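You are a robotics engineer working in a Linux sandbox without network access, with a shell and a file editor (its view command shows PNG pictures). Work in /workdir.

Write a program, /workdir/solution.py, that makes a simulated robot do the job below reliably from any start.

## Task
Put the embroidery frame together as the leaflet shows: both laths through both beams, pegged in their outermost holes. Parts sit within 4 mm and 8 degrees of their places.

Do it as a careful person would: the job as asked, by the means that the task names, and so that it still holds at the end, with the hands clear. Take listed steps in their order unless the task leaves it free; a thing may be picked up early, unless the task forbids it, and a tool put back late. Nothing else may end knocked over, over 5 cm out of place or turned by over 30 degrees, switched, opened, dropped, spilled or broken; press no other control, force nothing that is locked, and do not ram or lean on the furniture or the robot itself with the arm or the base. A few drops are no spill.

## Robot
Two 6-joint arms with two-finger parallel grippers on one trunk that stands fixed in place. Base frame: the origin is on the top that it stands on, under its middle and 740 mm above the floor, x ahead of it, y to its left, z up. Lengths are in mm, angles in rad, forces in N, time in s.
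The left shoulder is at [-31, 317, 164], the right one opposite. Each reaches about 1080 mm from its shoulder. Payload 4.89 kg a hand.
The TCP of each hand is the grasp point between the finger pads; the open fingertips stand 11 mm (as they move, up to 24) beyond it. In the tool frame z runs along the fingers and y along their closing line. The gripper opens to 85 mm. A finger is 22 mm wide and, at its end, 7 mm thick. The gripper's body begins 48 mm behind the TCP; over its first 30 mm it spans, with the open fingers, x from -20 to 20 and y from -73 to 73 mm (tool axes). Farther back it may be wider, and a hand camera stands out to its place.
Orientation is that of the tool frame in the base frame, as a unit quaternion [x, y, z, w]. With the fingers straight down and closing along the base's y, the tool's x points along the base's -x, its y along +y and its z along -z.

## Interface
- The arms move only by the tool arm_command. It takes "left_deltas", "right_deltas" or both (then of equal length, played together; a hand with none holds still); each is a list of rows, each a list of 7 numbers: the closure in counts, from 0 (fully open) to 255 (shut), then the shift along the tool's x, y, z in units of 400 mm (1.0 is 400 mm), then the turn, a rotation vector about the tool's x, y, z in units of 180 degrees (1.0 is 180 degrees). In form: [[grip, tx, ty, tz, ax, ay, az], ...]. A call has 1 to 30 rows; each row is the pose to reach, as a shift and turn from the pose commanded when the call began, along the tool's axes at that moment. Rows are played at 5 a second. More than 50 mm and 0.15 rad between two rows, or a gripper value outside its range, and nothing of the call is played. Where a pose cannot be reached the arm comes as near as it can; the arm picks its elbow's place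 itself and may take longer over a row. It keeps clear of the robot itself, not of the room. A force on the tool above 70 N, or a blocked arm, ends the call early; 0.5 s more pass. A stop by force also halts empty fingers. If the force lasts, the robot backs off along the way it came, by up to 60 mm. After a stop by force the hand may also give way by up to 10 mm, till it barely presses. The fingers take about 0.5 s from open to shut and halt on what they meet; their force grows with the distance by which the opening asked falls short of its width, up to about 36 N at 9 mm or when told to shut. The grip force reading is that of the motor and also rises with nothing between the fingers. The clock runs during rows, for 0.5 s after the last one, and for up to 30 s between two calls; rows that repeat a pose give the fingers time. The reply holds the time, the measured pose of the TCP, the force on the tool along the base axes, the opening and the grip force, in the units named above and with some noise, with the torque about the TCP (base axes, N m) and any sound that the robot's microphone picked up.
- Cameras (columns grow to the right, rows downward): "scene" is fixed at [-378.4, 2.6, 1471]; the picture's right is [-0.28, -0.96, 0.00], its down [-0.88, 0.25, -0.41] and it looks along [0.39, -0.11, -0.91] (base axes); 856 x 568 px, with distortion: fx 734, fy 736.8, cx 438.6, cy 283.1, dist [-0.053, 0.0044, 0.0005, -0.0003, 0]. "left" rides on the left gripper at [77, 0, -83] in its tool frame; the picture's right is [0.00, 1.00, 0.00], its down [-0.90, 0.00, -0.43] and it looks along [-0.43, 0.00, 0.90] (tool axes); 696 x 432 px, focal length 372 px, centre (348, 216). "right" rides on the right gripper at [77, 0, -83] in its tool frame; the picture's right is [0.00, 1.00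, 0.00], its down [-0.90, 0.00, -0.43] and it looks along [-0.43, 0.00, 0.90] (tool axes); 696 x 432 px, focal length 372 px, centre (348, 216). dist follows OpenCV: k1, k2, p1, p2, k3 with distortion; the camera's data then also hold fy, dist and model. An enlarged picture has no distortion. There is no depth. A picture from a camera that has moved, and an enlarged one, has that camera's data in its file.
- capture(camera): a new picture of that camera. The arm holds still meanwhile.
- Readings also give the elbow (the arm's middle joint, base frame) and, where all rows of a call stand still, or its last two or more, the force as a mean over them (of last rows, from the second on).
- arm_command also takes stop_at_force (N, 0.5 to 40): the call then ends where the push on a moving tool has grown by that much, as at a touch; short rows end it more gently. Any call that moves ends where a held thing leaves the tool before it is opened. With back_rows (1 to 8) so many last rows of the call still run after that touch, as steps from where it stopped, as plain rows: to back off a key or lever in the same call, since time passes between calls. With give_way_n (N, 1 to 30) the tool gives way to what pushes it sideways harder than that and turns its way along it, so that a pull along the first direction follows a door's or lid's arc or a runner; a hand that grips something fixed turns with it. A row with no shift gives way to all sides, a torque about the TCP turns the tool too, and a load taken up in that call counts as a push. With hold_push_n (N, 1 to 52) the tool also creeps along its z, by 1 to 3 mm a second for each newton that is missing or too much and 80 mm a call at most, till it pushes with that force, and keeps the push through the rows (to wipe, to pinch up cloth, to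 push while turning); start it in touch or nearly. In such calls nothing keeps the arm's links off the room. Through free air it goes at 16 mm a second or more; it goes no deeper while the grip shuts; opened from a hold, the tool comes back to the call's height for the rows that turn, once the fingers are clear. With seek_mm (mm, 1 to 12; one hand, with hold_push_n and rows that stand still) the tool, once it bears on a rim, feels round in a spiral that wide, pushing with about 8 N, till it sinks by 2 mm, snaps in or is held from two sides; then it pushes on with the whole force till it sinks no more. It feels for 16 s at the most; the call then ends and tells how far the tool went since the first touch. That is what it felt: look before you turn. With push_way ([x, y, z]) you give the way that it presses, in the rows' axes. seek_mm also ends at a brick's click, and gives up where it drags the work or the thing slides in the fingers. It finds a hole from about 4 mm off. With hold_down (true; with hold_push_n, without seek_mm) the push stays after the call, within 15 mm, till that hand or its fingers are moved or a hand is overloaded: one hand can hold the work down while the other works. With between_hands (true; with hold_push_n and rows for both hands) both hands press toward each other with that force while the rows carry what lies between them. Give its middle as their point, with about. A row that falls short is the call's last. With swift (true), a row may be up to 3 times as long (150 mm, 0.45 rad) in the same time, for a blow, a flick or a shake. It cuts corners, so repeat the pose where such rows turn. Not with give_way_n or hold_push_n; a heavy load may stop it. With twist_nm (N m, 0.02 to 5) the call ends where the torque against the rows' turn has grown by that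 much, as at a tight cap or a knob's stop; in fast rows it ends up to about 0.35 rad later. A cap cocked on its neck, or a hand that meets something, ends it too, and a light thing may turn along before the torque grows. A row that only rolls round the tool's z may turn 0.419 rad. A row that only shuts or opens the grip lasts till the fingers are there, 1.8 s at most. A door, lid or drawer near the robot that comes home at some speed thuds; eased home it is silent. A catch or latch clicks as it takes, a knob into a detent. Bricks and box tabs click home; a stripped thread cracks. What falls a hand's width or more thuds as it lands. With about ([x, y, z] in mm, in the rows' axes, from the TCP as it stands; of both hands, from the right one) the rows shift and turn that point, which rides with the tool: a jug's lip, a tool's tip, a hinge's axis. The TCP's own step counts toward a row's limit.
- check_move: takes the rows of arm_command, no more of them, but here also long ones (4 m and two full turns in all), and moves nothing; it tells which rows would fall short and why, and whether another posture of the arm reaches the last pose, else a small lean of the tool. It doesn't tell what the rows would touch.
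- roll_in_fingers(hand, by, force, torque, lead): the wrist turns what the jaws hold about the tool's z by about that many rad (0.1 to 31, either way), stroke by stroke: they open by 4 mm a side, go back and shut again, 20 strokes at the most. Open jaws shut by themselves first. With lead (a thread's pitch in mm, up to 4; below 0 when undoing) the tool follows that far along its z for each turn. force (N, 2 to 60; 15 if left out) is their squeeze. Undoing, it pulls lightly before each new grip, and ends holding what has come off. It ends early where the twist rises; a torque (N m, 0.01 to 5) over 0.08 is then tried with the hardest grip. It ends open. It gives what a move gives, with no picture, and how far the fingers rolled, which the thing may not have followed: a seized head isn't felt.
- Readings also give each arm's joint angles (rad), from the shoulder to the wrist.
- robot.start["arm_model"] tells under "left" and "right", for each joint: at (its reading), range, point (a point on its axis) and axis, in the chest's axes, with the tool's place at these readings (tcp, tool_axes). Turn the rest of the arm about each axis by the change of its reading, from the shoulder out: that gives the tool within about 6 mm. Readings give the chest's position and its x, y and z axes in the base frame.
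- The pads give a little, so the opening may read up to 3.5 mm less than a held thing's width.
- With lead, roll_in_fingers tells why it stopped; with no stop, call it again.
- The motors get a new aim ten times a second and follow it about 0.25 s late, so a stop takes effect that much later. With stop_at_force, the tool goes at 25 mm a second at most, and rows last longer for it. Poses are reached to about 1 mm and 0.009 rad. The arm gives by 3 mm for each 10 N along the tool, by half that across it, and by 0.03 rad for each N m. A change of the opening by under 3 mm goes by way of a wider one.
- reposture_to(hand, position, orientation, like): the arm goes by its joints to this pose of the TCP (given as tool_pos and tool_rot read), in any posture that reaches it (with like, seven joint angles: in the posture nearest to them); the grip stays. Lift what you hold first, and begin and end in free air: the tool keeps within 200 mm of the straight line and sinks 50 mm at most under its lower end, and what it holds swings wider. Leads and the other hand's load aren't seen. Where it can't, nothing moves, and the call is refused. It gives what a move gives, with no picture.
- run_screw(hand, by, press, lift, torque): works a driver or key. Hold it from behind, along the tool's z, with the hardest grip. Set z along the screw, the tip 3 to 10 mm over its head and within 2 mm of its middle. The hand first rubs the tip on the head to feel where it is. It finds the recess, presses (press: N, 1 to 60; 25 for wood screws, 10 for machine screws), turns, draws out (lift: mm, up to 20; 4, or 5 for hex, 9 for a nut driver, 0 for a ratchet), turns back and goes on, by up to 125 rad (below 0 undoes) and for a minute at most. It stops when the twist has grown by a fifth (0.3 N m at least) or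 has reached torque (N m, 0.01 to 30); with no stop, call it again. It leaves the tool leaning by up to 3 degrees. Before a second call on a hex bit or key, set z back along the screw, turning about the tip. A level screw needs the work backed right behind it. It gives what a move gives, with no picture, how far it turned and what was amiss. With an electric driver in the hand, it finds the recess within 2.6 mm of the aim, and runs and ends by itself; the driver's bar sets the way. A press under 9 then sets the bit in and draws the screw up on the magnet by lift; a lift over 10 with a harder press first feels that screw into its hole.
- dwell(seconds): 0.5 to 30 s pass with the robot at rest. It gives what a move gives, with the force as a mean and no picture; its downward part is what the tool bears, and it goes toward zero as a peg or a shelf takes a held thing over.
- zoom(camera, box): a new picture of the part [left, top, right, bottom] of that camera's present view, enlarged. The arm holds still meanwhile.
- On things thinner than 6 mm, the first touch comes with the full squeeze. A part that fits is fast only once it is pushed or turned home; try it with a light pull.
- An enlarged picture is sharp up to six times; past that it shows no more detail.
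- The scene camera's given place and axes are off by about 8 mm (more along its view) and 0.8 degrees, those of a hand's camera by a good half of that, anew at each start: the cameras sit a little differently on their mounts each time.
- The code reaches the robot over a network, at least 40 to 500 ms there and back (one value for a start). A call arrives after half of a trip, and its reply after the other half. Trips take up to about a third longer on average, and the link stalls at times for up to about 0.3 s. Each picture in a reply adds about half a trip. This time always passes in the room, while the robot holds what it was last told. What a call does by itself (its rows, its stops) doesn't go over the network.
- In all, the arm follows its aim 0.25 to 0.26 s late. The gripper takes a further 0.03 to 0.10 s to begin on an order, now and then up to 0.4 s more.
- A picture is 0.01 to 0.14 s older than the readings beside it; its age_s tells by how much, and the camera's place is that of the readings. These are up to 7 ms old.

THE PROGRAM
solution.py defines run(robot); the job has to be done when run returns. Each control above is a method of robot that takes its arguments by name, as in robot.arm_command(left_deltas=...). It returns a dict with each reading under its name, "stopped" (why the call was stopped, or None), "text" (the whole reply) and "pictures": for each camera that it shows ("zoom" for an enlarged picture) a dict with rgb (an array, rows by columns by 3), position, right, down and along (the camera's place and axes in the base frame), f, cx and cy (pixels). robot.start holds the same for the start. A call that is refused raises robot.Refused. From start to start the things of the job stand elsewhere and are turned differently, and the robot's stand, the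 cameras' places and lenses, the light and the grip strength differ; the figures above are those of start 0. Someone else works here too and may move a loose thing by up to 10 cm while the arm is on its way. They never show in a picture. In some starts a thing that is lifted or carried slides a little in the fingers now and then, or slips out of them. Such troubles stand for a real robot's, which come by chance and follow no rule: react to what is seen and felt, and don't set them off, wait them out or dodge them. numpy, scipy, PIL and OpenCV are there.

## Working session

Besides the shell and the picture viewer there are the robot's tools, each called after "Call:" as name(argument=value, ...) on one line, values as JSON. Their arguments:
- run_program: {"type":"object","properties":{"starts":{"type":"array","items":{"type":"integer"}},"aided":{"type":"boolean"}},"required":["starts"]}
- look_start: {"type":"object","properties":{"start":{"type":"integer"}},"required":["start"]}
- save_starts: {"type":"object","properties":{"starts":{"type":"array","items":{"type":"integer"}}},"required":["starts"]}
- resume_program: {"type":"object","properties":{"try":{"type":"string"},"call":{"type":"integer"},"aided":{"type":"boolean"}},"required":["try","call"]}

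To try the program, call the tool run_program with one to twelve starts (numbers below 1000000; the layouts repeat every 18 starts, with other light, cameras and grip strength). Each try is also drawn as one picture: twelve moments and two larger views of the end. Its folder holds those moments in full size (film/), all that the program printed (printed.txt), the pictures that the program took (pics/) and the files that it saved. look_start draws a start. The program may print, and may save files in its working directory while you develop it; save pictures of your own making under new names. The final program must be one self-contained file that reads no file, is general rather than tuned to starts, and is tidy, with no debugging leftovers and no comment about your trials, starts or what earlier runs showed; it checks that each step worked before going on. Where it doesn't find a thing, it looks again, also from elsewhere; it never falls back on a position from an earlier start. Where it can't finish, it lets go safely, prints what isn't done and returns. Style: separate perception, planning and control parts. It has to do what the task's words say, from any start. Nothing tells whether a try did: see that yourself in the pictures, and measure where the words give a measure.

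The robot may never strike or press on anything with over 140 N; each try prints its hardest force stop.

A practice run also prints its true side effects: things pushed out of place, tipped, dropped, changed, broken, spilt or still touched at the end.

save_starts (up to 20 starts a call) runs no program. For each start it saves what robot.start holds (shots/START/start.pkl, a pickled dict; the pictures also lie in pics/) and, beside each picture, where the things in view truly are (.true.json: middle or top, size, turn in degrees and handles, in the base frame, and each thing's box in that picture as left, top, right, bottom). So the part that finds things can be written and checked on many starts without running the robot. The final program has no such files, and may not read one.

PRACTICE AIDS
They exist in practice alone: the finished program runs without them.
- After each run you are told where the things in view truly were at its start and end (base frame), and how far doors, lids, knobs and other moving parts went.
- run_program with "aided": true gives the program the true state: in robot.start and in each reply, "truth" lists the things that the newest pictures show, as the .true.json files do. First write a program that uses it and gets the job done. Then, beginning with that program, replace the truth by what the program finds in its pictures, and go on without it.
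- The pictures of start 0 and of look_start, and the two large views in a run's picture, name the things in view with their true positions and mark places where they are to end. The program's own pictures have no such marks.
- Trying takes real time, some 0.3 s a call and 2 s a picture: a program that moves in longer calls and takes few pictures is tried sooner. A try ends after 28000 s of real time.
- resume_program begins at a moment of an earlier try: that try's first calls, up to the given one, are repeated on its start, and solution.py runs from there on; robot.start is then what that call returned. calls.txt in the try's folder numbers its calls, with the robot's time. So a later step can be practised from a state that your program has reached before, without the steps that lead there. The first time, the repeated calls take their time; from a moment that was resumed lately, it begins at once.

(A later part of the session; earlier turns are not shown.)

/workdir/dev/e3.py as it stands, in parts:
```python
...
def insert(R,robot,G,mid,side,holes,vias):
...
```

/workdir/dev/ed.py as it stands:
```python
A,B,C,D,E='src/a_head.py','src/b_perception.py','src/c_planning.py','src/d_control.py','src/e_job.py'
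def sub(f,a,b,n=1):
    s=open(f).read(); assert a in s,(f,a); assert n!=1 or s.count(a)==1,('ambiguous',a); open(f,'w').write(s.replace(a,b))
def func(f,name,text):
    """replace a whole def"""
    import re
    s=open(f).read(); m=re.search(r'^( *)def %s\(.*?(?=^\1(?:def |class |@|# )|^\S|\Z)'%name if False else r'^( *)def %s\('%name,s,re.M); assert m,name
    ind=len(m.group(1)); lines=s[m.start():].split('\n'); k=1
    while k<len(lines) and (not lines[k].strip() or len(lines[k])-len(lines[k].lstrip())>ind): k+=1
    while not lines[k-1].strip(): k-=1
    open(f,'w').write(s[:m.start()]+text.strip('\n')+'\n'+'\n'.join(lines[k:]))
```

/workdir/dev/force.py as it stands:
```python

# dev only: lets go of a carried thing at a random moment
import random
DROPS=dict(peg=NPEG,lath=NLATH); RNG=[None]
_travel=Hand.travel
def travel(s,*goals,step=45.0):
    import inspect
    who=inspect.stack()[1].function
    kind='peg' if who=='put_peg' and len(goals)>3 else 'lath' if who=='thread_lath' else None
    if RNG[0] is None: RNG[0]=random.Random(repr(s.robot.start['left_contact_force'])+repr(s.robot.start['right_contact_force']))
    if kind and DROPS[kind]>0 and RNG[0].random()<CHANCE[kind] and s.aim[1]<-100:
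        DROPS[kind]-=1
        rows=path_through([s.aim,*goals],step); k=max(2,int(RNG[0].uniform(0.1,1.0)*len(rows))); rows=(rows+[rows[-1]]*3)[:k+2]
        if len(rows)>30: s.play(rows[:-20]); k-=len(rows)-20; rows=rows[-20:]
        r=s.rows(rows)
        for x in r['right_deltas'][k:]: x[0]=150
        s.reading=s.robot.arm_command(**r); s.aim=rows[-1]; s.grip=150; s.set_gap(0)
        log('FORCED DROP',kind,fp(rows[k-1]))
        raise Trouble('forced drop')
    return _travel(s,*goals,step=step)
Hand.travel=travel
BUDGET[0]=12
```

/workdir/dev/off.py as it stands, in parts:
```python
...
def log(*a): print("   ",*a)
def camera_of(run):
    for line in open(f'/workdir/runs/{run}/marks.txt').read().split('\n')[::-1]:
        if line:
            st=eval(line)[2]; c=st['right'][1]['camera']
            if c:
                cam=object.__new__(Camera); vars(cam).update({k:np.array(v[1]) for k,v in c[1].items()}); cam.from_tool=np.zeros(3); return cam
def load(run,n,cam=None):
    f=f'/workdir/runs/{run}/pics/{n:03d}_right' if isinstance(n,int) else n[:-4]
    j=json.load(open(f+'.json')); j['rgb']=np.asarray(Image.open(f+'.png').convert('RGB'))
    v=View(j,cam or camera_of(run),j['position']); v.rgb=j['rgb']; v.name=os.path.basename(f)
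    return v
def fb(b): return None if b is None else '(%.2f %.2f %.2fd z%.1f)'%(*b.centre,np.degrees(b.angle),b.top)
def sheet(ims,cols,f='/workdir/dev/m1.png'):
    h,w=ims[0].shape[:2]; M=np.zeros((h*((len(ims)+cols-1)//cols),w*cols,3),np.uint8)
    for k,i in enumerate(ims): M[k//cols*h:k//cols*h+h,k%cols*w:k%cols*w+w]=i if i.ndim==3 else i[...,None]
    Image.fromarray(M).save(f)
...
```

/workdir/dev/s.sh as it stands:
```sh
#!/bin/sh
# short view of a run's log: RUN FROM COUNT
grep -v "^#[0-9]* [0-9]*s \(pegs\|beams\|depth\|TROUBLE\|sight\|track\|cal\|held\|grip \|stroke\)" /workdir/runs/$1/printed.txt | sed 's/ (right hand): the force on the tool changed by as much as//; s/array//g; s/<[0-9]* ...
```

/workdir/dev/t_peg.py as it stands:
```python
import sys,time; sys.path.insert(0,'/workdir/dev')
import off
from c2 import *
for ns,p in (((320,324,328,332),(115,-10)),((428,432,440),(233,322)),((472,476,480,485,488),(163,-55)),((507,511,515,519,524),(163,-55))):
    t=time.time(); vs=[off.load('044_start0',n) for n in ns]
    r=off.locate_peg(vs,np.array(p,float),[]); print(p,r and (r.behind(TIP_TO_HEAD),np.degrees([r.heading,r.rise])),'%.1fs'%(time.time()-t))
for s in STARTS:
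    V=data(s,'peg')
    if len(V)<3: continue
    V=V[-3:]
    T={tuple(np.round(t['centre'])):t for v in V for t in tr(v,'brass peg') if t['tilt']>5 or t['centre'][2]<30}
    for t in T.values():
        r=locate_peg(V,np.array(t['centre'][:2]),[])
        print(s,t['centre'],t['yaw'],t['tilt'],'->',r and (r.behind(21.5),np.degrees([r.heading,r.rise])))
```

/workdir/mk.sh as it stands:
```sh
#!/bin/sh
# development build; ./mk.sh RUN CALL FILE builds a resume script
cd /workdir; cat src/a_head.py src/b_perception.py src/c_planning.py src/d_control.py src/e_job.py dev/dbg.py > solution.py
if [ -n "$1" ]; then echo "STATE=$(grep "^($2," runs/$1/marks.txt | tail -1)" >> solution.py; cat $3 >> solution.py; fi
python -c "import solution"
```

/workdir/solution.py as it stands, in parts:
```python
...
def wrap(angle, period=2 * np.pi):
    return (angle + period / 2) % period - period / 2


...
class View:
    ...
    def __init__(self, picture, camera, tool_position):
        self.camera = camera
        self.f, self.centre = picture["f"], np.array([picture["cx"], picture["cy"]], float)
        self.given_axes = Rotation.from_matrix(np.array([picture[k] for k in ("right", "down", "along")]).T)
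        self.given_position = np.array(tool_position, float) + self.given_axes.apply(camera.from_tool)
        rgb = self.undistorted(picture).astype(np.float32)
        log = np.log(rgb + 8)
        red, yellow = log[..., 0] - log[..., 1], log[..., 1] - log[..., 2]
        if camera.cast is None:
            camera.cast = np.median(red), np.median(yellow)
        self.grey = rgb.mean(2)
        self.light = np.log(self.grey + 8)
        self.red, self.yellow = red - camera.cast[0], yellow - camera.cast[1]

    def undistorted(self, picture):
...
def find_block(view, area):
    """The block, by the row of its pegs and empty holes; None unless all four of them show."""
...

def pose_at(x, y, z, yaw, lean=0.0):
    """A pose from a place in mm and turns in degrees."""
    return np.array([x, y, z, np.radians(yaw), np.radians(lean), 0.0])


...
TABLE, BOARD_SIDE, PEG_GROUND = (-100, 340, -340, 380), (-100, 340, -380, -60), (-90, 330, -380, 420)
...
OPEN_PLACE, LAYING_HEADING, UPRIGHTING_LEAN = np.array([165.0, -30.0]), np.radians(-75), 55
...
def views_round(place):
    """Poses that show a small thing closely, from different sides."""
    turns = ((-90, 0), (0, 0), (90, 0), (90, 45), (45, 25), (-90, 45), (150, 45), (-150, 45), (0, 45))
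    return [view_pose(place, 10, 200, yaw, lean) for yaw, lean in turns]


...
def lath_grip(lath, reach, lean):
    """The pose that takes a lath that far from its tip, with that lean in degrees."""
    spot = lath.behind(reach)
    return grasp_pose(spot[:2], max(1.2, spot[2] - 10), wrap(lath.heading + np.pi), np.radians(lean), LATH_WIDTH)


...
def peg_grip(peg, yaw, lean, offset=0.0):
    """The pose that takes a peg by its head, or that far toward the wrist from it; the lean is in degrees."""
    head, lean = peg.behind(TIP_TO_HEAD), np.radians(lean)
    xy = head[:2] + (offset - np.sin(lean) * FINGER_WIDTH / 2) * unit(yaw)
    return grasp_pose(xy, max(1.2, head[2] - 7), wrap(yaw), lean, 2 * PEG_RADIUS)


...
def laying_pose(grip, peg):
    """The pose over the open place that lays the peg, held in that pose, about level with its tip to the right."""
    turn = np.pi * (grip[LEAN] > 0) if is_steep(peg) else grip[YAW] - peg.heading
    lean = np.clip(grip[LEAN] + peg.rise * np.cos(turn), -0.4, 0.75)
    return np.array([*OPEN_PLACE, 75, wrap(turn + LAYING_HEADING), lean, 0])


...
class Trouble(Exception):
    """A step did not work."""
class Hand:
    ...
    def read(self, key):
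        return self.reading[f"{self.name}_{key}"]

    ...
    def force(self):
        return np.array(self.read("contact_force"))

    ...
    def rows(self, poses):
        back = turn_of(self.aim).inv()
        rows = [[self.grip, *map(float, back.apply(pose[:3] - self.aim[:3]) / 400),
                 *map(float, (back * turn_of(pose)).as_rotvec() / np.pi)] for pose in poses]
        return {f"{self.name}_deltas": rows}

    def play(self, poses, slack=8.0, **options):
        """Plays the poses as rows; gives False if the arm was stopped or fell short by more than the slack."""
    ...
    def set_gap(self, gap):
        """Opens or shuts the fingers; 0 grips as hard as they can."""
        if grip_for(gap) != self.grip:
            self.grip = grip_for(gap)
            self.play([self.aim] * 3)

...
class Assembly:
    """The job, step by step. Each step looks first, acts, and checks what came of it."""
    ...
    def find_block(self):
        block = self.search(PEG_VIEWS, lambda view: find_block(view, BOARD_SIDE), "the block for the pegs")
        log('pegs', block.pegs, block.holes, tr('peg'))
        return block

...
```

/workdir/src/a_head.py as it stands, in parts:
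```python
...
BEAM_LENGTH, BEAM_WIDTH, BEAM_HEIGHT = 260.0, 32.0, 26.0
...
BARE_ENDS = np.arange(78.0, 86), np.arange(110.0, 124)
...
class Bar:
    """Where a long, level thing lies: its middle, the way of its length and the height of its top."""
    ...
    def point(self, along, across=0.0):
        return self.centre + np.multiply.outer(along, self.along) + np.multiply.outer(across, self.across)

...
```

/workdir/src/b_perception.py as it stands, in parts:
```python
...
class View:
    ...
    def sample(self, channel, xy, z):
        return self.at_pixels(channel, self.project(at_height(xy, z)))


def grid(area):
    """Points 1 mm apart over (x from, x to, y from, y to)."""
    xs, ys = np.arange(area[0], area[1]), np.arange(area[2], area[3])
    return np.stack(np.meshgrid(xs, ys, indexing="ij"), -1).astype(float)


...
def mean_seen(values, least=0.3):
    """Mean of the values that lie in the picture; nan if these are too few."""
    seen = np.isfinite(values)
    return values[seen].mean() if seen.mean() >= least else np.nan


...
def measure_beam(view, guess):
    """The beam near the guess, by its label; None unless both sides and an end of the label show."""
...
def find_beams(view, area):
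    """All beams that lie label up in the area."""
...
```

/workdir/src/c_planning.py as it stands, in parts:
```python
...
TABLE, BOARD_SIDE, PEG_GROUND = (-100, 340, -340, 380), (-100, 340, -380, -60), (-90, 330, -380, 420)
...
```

Call:
resume_program(try="046_start2", call=149, aided=true)

```text
start 2: the program ran to its end; ended at 1700 s after 704 calls; force stops 0; side effects: none; picture: runs/047_start2/film.png
truly, at the start (base frame, mm): frame beam middle [114.0, 121.0, 13.0], turned -80.0 degrees; frame beam middle [145.0, 292.0, 13.0], turned -74.0 degrees; frame lath middle [137.0, -162.0, 24.0], turned -91.0 degrees; frame lath middle [137.0, -214.0, 24.0], turned -91.0 degrees; brass peg middle [61.0, -271.0, 32.0], turned 89.0 degrees; brass peg middle [111.0, -271.0, 32.0], turned 89.0 degrees; brass peg middle [161.0, -272.0, 32.0], turned 89.0 degrees; brass peg middle [211.0, -273.0, 32.0], turned 89.0 degrees; frame leaflet middle [459.0, 84.0, 133.0], turned -85.0 degrees; yellow t-shirt middle [322.0, -444.0, 9.0], its own corners (two of the hem, then the upper outer ends) [[388.0, -323.0, 2.0], [381.0, -324.0, 16.0], [459.0, -425.0, 9.0], [468.0, -435.0, 10.0]], the middle of its top edge [226.0, -347.0, 23.0], 32% lying open
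truly, at the end (base frame, mm): frame beam middle [137.0, 233.0, 13.0], turned -90.0 degrees; frame beam middle [137.0, 265.0, 13.0], turned -90.0 degrees; frame lath middle [42.0, 174.0, 12.0], turned -180.0 degrees; frame lath middle [232.0, 176.0, 12.0], turned -180.0 degrees; brass peg middle [60.0, -270.0, 32.0], turned 88.0 degrees; brass peg middle [110.0, -271.0, 32.0], turned 88.0 degrees; brass peg middle [160.0, -272.0, 32.0], turned 88.0 degrees; brass peg middle [209.0, -274.0, 32.0], turned 45.0 degrees; lath board middle [137.0, -217.0, 17.0], turned -92.0 degrees; yellow t-shirt middle [322.0, -444.0, 9.0], its own corners (two of the hem, then the upper outer ends) [[388.0, -323.0, 2.0], [381.0, -324.0, 16.0], [459.0, -425.0, 9.0], [468.0, -435.0, 10.0]], the middle of its top edge [226.0, -347.0, 23.0], 32% lying open
y88 t0> <110 -271 32 y88 t0> <160 -272 32 y88 t0> <210 -275 32 y-8 t0>
#776 1545s RESCUED
#778 1547s pegs [array([  60.89, -270.1 ]), array([ 110.48, -271.68]), array([ 160.13, -272.62]), array([ 208.99, -274.9 ])] [] <60 -270 32 y88 t0> <110 -271 32 y88 t0> <160 -272 32 y88 t0> <210 -275 32 y-8 t0>
#787 1565s STOP right [166.30 -5.10 94.40 | -16.99 29.45 0.43] for [66.81 250.30 95.00 | -30.00 29.84 0.00]  [-0.2 -0.1  0.3]
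#787 1565s FORCED DROP [88.63 196.90 95.00 | -30.00 29.84 0.00]
#791 1573s pegs [array([  60.59, -269.87]), array([ 110.23, -271.37]), array([ 160.36, -272.6 ])] [array([ 209.51, -274.01])] <60 -270 32 y88 t0> <110 -271 32 y88 t0> <160 -272 32 y88 t0> <133 2 22 y152 t180>
#793 1577s beams (137.07 232.98 0.21d z26.0) (136.85 264.91 0.23d z26.0) rel [-0.1  31.93] <137 233 13 y-90 t0> <137 265 13 y-90 t0>
#798 1590s proud -5.711404610069636 [ 0.  -0.6  0.7] <60 -270 32 y88 t0> <110 -271 32 y88 t0> <160 -272 32 y88 t0> <133 2 22 y152 t180>
#811 1610s peg fit 0.1 3 -1.28
#811 1610s fallen [132.12   4.72] Rod(tip=array([133.01,   2.01,  43.68]), way=array([-0.,  0.,  1.])) <60 -270 32 y88 t0> <110 -271 32 y88 t0> <160 -272 32 y88 t0> <133 2 22 y152 t180>
#816 1623s gripped 14.3 [133.13 1.96 27.42 | -75.00 0.00 0.00]
#818 1628s STOP right [164.90 -30.50 56.50 | -75.13 43.09 0.16] for [164.88 -30.14 14.60 | -75.01 42.98 0.01]  [ 0.7 -0.1 -0.8]
#823 1639s pegs [array([  60.65, -270.01]), array([ 110.27, -271.5 ]), array([ 160.19, -272.62])] [array([ 209.58, -274.15])] <60 -270 32 y88 t0> <110 -271 32 y88 t0> <160 -272 32 y88 t0> <167 -39 8 y-165 t90>
#834 1657s peg fit 0.05 3 -0.87
#834 1657s fallen [163.91 -27.93] Rod(tip=array([172.96, -59.9 ,   6.93]), way=array([ 0.26, -0.96, -0.02])) <60 -270 32 y88 t0> <110 -271 32 y88 t0> <160 -272 32 y88 t0> <167 -39 8 y-165 t90>
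#840 1668s gripped 14.6 [161.35 -17.12 24.11 | 105.18 55.00 0.00]
#843 1680s hole None [ 209.58 -274.15] tip [ 209.54 -296.69   49.47] <60 -270 32 y88 t0> <110 -271 32 y88 t0> <160 -272 32 y88 t0> <210 -297 71 y45 t0>
#848 1688s STOP right [209.40 -257.70 60.20 | -89.91 -35.41 0.03] for [209.09 -258.18 51.41 | -89.89 -35.17 -0.22] 5 (right hand): the force on the tool changed by as much as [0.  0.1 0.2]
#848 1688s    in [-0.17 -0.09  5.29] [0.  0.1 0.2]
#853 1700s pegs [array([  60.66, -270.02]), array([ 110.33, -271.5 ]), array([ 160.12, -272.59]), array([ 208.76, -274.69])] [] <60 -270 32 y88 t0> <110 -271 32 y88 t0> <160 -272 32 y88 t0> <209 -274 32 y45 t0>
#853 1700s RESCUED
```

```bash
cd /workdir; dev/s.sh $(ls runs | tail -1) 0 120 170 | grep -v "proud\|hole None"
```

```text
#151 284s NOT FOUND both beams [217.50 250.20 161.20 | 0.03 25.07 -0.12]
#162 303s FORCED DROP [192.21 -211.80 95.00 | 90.00 30.01 -0.02]
#184 344s peg fit 0.06 3 -0.52
#184 344s fallen [ 172.53 -177.94] Rod(tip=([ 186.02, -206.41, 15.45]), way=([ 0.41, -0.91, 0.01])) <177 -186 16 y24 t90>
#189 357s gripped 14.8 [172.14 -175.93 32.34 | -65.51 0.00 0.00]
#191 363s STOP right [165.10 -30.00 24.50 | -75.05 0.57 0.01] for [164.96 -30.10 15.80 | -75.00 0.58 0.00] 5 [-0.1 -0.4 2. ]
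#207 392s peg fit 0.06 3 -0.94
#207 392s fallen [161.21 -31.31] Rod(tip=([170.34, -63.29, 7.47]), way=([ 0.26, -0.97, -0.01])) <165 -42 8 y15 t90>
#212 402s gripped 14.6 [158.88 -20.45 24.11 | 104.98 55.00 0.00]
#218 420s STOP right [210.10 -255.20 60.20 | -89.81 -34.87 0.06] for [210.04 -255.56 50.95 | -90.12 -35.11 -0.12] 5 [ 0.8 -0.5 0.3]
#218 420s in [-0.18 0.87 5.4 ] [ 0.8 -0.5 0.3]
#223 431s RESCUED
#232 446s FORCED DROP [173.89 -157.10 95.00 | 90.01 30.01 0.00]
#254 486s peg fit 0.05 3 -0.97
#254 486s fallen [ 153.31 -102.77] Rod(tip=([143.03, -70.42, 7.56]), way=([-0.31, 0.95, -0. ])) <150 -91 8 y-162 t90>
#259 500s gripped 14.7 [153.45 -102.26 25.44 | -71.88 0.00 0.00]
#262 512s STOP right [165.20 -30.00 24.90 | 104.79 -0.16 0.02] for [164.96 -30.12 15.16 | 104.99 0.03 0.00] 4 [ 0.5 -0.8 1.2]
#278 537s peg fit 0.05 3 -0.89
#278 537s fallen [168.69 -30.13] Rod(tip=([177.55, -61.72, 6.99]), way=([ 0.26, -0.97, -0.02])) <172 -41 8 y15 t90>
#283 547s gripped 14.8 [166.04 -18.90 24.11 | 105.04 55.00 0.00]
#286 558s STOP right [181.50 -185.80 94.90 | -90.03 -35.05 0.16] for [209.30 -278.03 94.38 | -90.00 -35.00 0.00] (right hand): the held thing left the tool; the commanded
Trouble: stopped in row 9 (right hand): the held thing left the tool; the commanded pose is now the measured one
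#308 603s peg fit 0.08 3 -0.75
#308 603s fallen [ 166.76 -156.77] Rod(tip=([ 168.29, -123.25, 14.31]), way=([ 0.05, 1. , -0.03])) <167 -144 16 y177 t90>
#315 613s gripped 14.2 [166.66 -156.69 32.66 | 87.21 0.00 0.00]
#316 615s STOP right [166.40 -148.10 99.60 | 75.78 -0.11 0.23] for [165.14 -38.75 100.00 | -63.82 -1.76 0.02] (right hand): the held thing left the tool; the commanded [ 
Trouble: stopped in row 7 (right hand): the held thing left the tool; the commanded pose is now the measured one
#339 657s peg fit 0.1 3 -0.48
#339 657s fallen [ 195.63 -160.9 ] Rod(tip=([ 198.12, -126.97, 13.45]), way=([ 0.1 , 0.99, -0.05])) <196 -148 16 y-6 t90>
#343 664s STOP right [195.40 -160.10 43.60 | 84.09 -0.09 0.08] for [194.64 -160.17 32.78 | 84.21 -0.01 -0.00] [0. 0.4 1.7]
#347 673s STOP right [195.50 -160.40 43.80 | -95.84 0.08 0.09] for [194.56 -160.25 32.38 | -95.78 0.01 0.01] [1.1 0.1 1.9]
#353 679s STOP right [195.70 -152.60 43.70 | -95.84 0.07 0.25] for [195.48 -153.20 31.47 | -95.78 0.00 0.01] [0.2 0.6 0.9]
#357 688s STOP right [197.00 -147.00 45.90 | 83.82 29.93 0.23] for [196.20 -146.82 34.57 | 84.21 29.99 0.01] [0.3 1. 2.1]
#361 694s STOP right [197.30 -140.70 43.80 | 84.16 0.09 -0.08] for [196.81 -140.49 31.18 | 84.22 0.00 0.00] [ 0.1 -0.2 0.6]
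#366 704s STOP right [197.30 -139.60 43.80 | -95.75 0.01 -0.16] for [196.97 -139.33 31.08 | -95.72 0.00 0.00] [ 0.3 -0.6 0.7]
#370 714s STOP right [197.40 -132.60 42.10 | 84.29 29.88 0.01] for [197.48 -133.62 33.71 | 84.23 29.99 -0.00] [0.2 0.2 0.2]
#374 719s STOP right [193.70 -167.20 43.60 | 84.41 0.00 -0.00] for [193.94 -167.31 32.89 | 84.23 -0.00 -0.00] [0.2 0. 1.8]
#380 726s STOP right [194.40 -160.40 46.00 | 84.32 30.37 0.20] for [194.32 -160.66 33.30 | 84.56 30.21 -0.04] [-0.2 -0.7 0.4]
#386 736s gripped 42.8 [190.98 -147.83 31.69 | -5.78 0.00 0.00]
#387 742s STOP right [173.80 -61.50 100.00 | -124.05 0.06 0.36] for [165.93 -34.21 100.00 | -159.31 0.00 -0.00] [ 0.1 -0.9 -0.7]
Trouble: the right arm does not reach [165. -30. 75.]
#388 747s STOP right [173.20 -61.30 23.70 | -123.95 0.06 0.36] for [171.97 -61.60 15.00 | -122.30 0.00 -0.00] 2 [0.3 0.4 1.9]
#395 764s OFF right [10.79 -2.83 0.20 | -1.29 0.44 -0.53]
#414 797s peg fit 0.05 3 -0.87
#414 797s fallen [161.48 -57.04] Rod(tip=([189.6 , -75.47, 7.12]), way=([ 0.83, -0.56, -0.01])) <172 -63 8 y-124 t90>
#419 809s gripped 14.8 [161.81 -56.76 25.44 | -33.95 0.00 0.00]
#421 817s STOP right [165.30 -29.60 25.70 | -75.30 -0.66 -0.08] for [165.06 -30.12 14.84 | -75.01 -0.54 -0.00] 5 [1.2 1.3 0.1]
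#437 845s peg fit 0.05 3 -0.89
#437 845s fallen [165.97 -31.15] Rod(tip=([174.56, -62.54, 6.94]), way=([ 0.26, -0.97, -0.01])) <169 -41 7 y-165 t90>
#442 856s gripped 14.5 [163.05 -19.72 24.11 | 105.05 55.00 0.00]
#447 872s STOP right [211.10 -256.90 60.40 | -90.28 -34.64 -0.34] for [210.71 -257.25 50.15 | -90.01 -34.75 -0.02] 4 [ 0.5 -0.6 0.8]
#447 872s in [0.53 0.5 6.26] [ 0.5 -0.6 0.8]
#452 884s RESCUED
#461 900s FORCED DROP [165.00 -67.78 95.00 | 36.66 30.05 0.00]
#483 942s peg fit 0.07 3 -0.88
#483 942s fallen [159.14 -38.48] Rod(tip=([162.52, -70.53, 6.89]), way=([ 0.09, -1. , -0.02])) <160 -49 8 y5 t90>
#488 952s gripped 14.9 [158.35 -26.39 24.11 | 95.39 55.00 0.00]
#497 973s STOP right [210.60 -256.60 60.30 | -89.57 -34.56 0.30] for [210.80 -256.40 50.67 | -89.78 -34.71 0.15] 4 [ 0.7 -0.7 0.9]
#497 973s in [-0.34 0.44 5.77] [ 0.7 -0.7 0.9]
#502 984s RESCUED
#514 1006s FORCED DROP [165.00 -21.11 95.59 | -3.29 29.69 -0.01]
#536 1048s peg fit 0.09 3 -1.33
#536 1048s fallen [141.09 29.58] Rod(tip=([141.98, 26.06, 43.98]), way=([-0., -0., 1.])) <142 26 22 y-6 t180>
#541 1061s gripped 14.6 [142.10 26.10 27.72 | -75.00 0.00 0.00]
#543 1067s STOP right [164.30 -30.50 55.00 | -74.97 43.05 -0.25] for [164.80 -30.10 14.92 | -75.00 42.97 -0.02] [-0.5 0.1 -0.9]
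#559 1095s peg fit 0.05 3 -0.95
#559 1095s fallen [182.45 -24.7 ] Rod(tip=([197.04, -54.9 , 7.38]), way=([ 0.43, -0.9 , -0.01])) <188 -35 8 y-155 t90>
#564 1106s gripped 14.9 [178.18 -14.77 24.11 | 115.17 55.00 0.00]
#573 1127s STOP right [210.40 -257.60 60.20 | -90.28 -34.79 -0.34] for [210.56 -257.28 50.63 | -89.97 -35.05 0.10] 4 [0.7 0.3 0.3]
#573 1127s in [-0.1 -0.11 5.21] [0.7 0.3 0.3]
#578 1138s RESCUED
#587 1158s FORCED DROP [165.00 -15.93 95.24 | -56.67 30.06 0.00]
#609 1202s peg fit 0.08 3 -1.34
#609 1202s fallen [184.23 37.55] Rod(tip=([183.67, 33.82, 43.54]), way=([0., 0., 1.])) <184 34 22 y138 t180>
#615 1215s gripped 15.1 [183.60 33.78 27.28 | -75.00 0.00 0.00]
#617 1221s STOP right [164.90 -30.30 55.20 | -75.10 43.02 -0.10] for [165.14 -29.86 14.84 | -75.00 42.97 -0.01] [ 0.3 -0.2 -0.8]
#633 1249s peg fit 0.06 3 -0.85
#633 1249s fallen [163.79 -27.59] Rod(tip=([172.35, -59.19, 6.91]), way=([ 0.26, -0.97, -0.02])) <167 -38 8 y-166 t90>
#638 1260s gripped 14.9 [160.97 -16.34 24.11 | 104.88 55.00 0.00]
#640 1267s STOP right [164.40 -91.80 95.10 | -24.85 -4.92 -0.03] for [165.00 -112.25 95.00 | -59.55 -20.96 -0.00] 6 (right hand): the held thing left the tool; the comman
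Trouble: stopped in row 26 (right hand): the held thing left the tool; the commanded pose is now the measured one
#663 1312s peg fit 0.05 3 -0.94
#663 1312s fallen [208.98 -25.02] Rod(tip=([224.92, 3.34, 6.75]), way=([ 0.49, 0.87, -0.02])) <214 -15 8 y151 t90>
#668 1321s gripped 14.1 [208.50 -25.85 25.44 | 60.64 0.00 0.00]
#670 1331s STOP right [165.10 -29.80 25.00 | -75.05 -1.17 -0.17] for [164.98 -29.94 14.60 | -75.00 -1.42 -0.01] 5 [0.5 0.2 0.5]
#686 1360s peg fit 0.05 3 -0.91
#686 1360s fallen [165.18 -31.01] Rod(tip=([174.19, -62.58, 6.65]), way=([ 0.27, -0.96, -0.02])) <168 -42 7 y15 t90>
#691 1370s gripped 14.5 [162.42 -19.83 24.11 | 105.40 55.00 0.00]
#693 1375s STOP right [164.90 -41.90 95.10 | 65.11 36.46 0.38] for [165.00 -112.78 95.00 | -59.47 -21.06 0.00] 1 (right hand): the held thing left the tool; the commanded
Trouble: stopped in row 11 (right hand): the held thing left the tool; the commanded pose is now the measured one
#716 1416s peg fit 0.06 3 -0.95
#716 1416s fallen [163.63 2.86] Rod(tip=([162.93, 34.5 , 6.44]), way=([-0.03, 1. , -0.03])) <164 13 8 y2 t90>
#722 1431s gripped 14.3 [163.92 1.03 25.44 | -88.31 0.00 0.00]
#725 1444s STOP right [165.20 -30.20 25.10 | 104.54 2.08 0.31] for [165.02 -29.96 14.60 | 104.97 1.90 0.02] 5 [-0.3 -0.4 0. ]
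#741 1469s peg fit 0.04 3 -0.88
#741 1469s fallen [165.26 -31.78] Rod(tip=([173.94, -63.28, 6.89]), way=([ 0.26, -0.97, -0.02])) <168 -42 7 y-166 t90>
#747 1480s gripped 14.3 [162.53 -20.44 24.11 | 104.91 55.00 0.00]
#756 1501s STOP right [209.50 -256.80 60.10 | -89.72 -35.05 0.09] for [209.58 -256.73 50.24 | -89.44 -35.16 0.19] 4 [0.3 0. 0.4]
#756 1501s in [-0.44 -0.34 5.93] [0.3 0. 0.4]
#761 1512s RESCUED
#769 1525s STOP right [208.70 -266.70 92.20 | 89.79 30.08 0.14] for [209.46 -267.01 95.07 | 90.19 29.93 -0.13] (right hand): the held thing left the tool; the commanded [
#772 1536s FORCED DROP [198.43 123.18 95.10 | -90.00 30.08 0.00]
#776 1545s RESCUED
#787 1565s STOP right [166.30 -5.10 94.40 | -16.99 29.45 0.43] for [66.81 250.30 95.00 | -30.00 29.84 0.00] [-0.2 -0.1 0.3]
#787 1565s FORCED DROP [88.63 196.90 95.00 | -30.00 29.84 0.00]
```

```bash
cd /workdir && python - <<'EOF'
import sys,glob; sys.path.insert(0,'/workdir/dev')
import off
from off import *
cam=camera_of('046_start2')
fs=sorted(glob.glob('/workdir/runs/047_start2/pics/*_right.png'),key=lambda f:int(f.split('/')[-1].split('_')[0]))
fs=[f for f in fs if abs(json.load(open(f[:-4]+'.json'))['position'][1]-250)<5]
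print([f[-14:] for f in fs])
v=load('',fs[0],cam); print([fb(b) for b in find_beams(v,TABLE)])
for y in (233,265):
    b=Bar(np.array([137.,y]),0.); print(fb(measure_beam(v,b)),[[round(mean_seen(v.sample(v.red,b.point(e*s),26)),2) for s in BARE_ENDS] for e in (-1,1)])
Image.fromarray(v.rgb).save('dev/m1.png')
EOF
```

```text
['/184_right.png', '/202_right.png', '/279_right.png', '/337_right.png', '/369_right.png', '/448_right.png', '/521_right.png', '/576_right.png', '/652_right.png', '/706_right.png', '/761_right.png', '/857_right.png']
['(138.79 233.92 -179.79d z26.0)']
(138.79 233.92 0.21d z26.0) [[np.float64(0.21), nan], [np.float64(0.14), np.float64(0.19)]]
(138.67 265.80 0.21d z26.0) [[np.float64(0.22), nan], [np.float64(0.21), np.float64(0.27)]]
```

View /workdir/dev/m1.png

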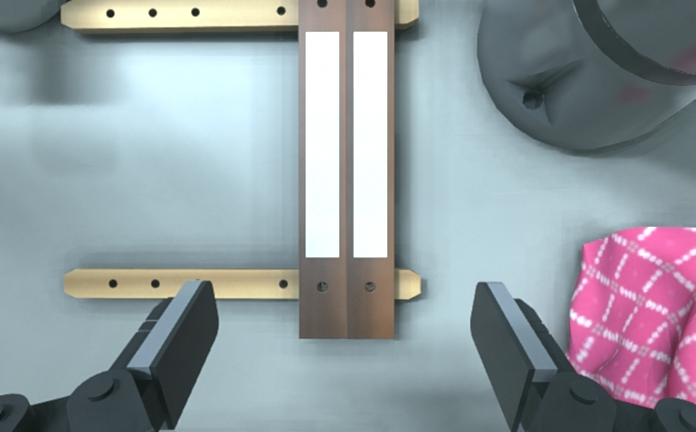

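```bash
cd /workdir && python - <<'EOF'
import sys,glob; sys.path.insert(0,'/workdir/dev')
from off import *
cam=camera_of('046_start2'); view=load('047_start2',184,cam)
points = grid((0,300,180,320))
light = np.nan_to_num(view.sample(view.light, points, BEAM_HEIGHT)).astype(np.float32)
narrow = cv2.morphologyEx(light, cv2.MORPH_TOPHAT, cv2.getStructuringElement(cv2.MORPH_ELLIPSE, (29, 29)))
red=np.nan_to_num(view.sample(view.red, points, BEAM_HEIGHT), nan=1.0)
print(light[140,30:110:2]); print(narrow[140,30:110:2]); print(red[140,30:110:2])
m=ndimage.binary_opening((narrow > 0.2) & (red<0.12), np.ones((9, 9)))
r,n=ndimage.label(m); print(np.bincount(r.ravel()))
sheet([cv2.resize(np.clip(x,0,255).astype(np.uint8),None,fx=2,fy=2) for x in (light*45,narrow*300,red*500,m*255)],4)
EOF
```

```text
[5.3  5.29 5.25 5.23 5.12 5.04 5.03 5.57 5.57 5.57 5.57 5.57 5.57 5.57 5.57 5.57 5.57 5.57 4.99 5.03 4.89 4.89 4.91 5.57 5.57 5.57 5.57 5.57 5.57 5.57 5.57 5.57 5.57 5.57 4.89 4.93 4.56 4.51 4.69
 4.81]
[0.01 0.01 0.   0.01 0.01 0.   0.   0.53 0.53 0.53 0.53 0.53 0.53 0.53 0.53 0.54 0.56 0.56 0.   0.05 0.01 0.01 0.02 0.68 0.67 0.67 0.68 0.68 0.67 0.67 0.68 0.67 0.68 0.67 0.   0.04 0.   0.01 0.01
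 0.  ]
[-0.01 -0.01 -0.01 -0.01  0.05  0.14  0.12  0.13  0.13  0.12  0.13  0.13  0.12  0.13  0.12  0.12  0.12  0.11  0.19  0.23  0.18  0.14  0.1   0.13  0.13  0.12  0.12  0.13  0.12  0.12  0.12  0.12  0.12
  0.12  0.21  0.25  0.15  0.    0.   -0.  ]
[39915  1355   649    81]
```

View /workdir/dev/m1.png

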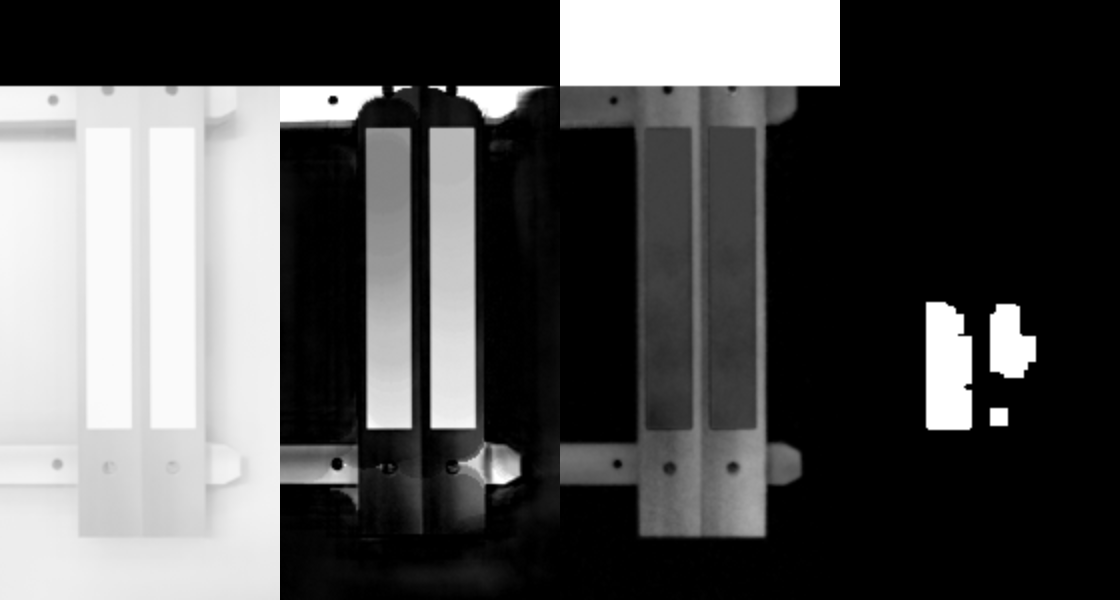

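```bash
cd /workdir && python - <<'EOF'
import sys; sys.path.insert(0,'dev')
from ed import *
sub(B,"""        log = np.log(rgb + 8)
        red, yellow = log[..., 0] - log[..., 1], log[..., 1] - log[..., 2]
        if camera.cast is None:
            camera.cast = np.median(red), np.median(yellow)
        self.grey = rgb.mean(2)
        self.light = np.log(self.grey + 8)
        self.red, self.yellow = red - camera.cast[0], yellow - camera.cast[1]
""","""        levels = np.log(rgb + 8)
        if camera.cast is None:
            camera.cast = np.median(levels - levels[..., 1:2], axis=(0, 1))
        if len(camera.cast) == 2: camera.cast = np.array([camera.cast[0], 0, -camera.cast[1]])  # DEV
        red, green, blue = np.moveaxis(np.minimum(levels - camera.cast, np.log(255 + 8) - camera.cast.max()), 2, 0)
        self.grey = rgb.mean(2)
        self.light = np.log(self.grey + 8)
        self.red, self.yellow = red - green, green - blue
""")
sub(C,'''def pose_at(''','''def within_wrist(yaw):
    """The same way, at the turn of the right wrist that lies within its range."""
    return wrap(yaw - 1.1) + 1.1


def pose_at(''')
sub(C,"wrap(lath.heading + np.pi), np.radians(lean)","within_wrist(lath.heading + np.pi), np.radians(lean)")
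sub(C,"max(1.2, head[2] - 7), wrap(yaw), lean","max(1.2, head[2] - 7), within_wrist(yaw), lean")
sub(C,"wrap(turn + LAYING_HEADING)","within_wrist(turn + LAYING_HEADING)")
sub(C,"(-150, 45)","(210, 45)")
EOF
python - <<'EOF'
import sys,glob; sys.path.insert(0,'/workdir/dev')
from off import *
cam=camera_of('046_start2'); v=load('047_start2',184,cam); print([fb(b) for b in find_beams(v,TABLE)])
for n in (209,325): print(find_block(load('046_start2',n),BOARD_SIDE) is not None)
for n in (340,343,346,349): print([fb(b) for b in find_beams(load('044_start1',n),TABLE)])
EOF
python dev/t_peg.py | awk '{print $3}' | tr '\n' ' '
python - <<'EOF'
s=open('/workdir/dev/force.py').read()
s=s.replace("if len(rows)>30: s.play(rows[:-20]); k-=len(rows)-20; rows=rows[-20:]","if len(rows)>30:\n            if not s.play(rows[:-20]): raise Trouble('slip')\n            k-=len(rows)-20; rows=rows[-20:]")
s=s.replace("for x in r['right_deltas'][k:]: x[0]=150","for x in r['right_deltas'][k:]: x[0]=120")
s=s.replace("s.grip=150; s.set_gap(0)","s.aim=s.pose; s.grip=120; s.set_gap(0)")
open('/workdir/dev/force.py','w').write(s)
EOF
./mk.sh && (echo "NPEG,NLATH,CHANCE=0,3,dict(peg=0,lath=0.6); CALLS[0]=600"; cat dev/force.py; cat <<'EOF'
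Assembly.clear_for_pegs=lambda s: 1/0
EOF
) >> solution.py
```

```text
['(138.79 233.92 -179.79d z26.0)', '(138.67 265.80 -179.79d z26.0)']
True
True
['(137.06 234.49 179.99d z26.0)', '(137.97 292.41 -179.60d z26.0)']
['(137.20 234.49 179.98d z26.0)', '(138.14 292.41 -179.62d z26.0)']
['(136.86 234.53 179.96d z26.0)', '(137.93 292.56 180.42d z26.0)']
['(137.03 234.27 179.95d z26.0)', '(137.96 292.24 -179.59d z26.0)']
0.18 (array([116.5 0.07 (array([234.75, 0.12 (array([164.06, 0.11 (array([164.01, 0.1 0.07 0.06 0.06 0.1 0.41 0.06 0.05 0.43 0.08 0.05 0.07 0.05 0.07 0.08 0.06 0.11 0.06 0.53 0.53 0.13 
```

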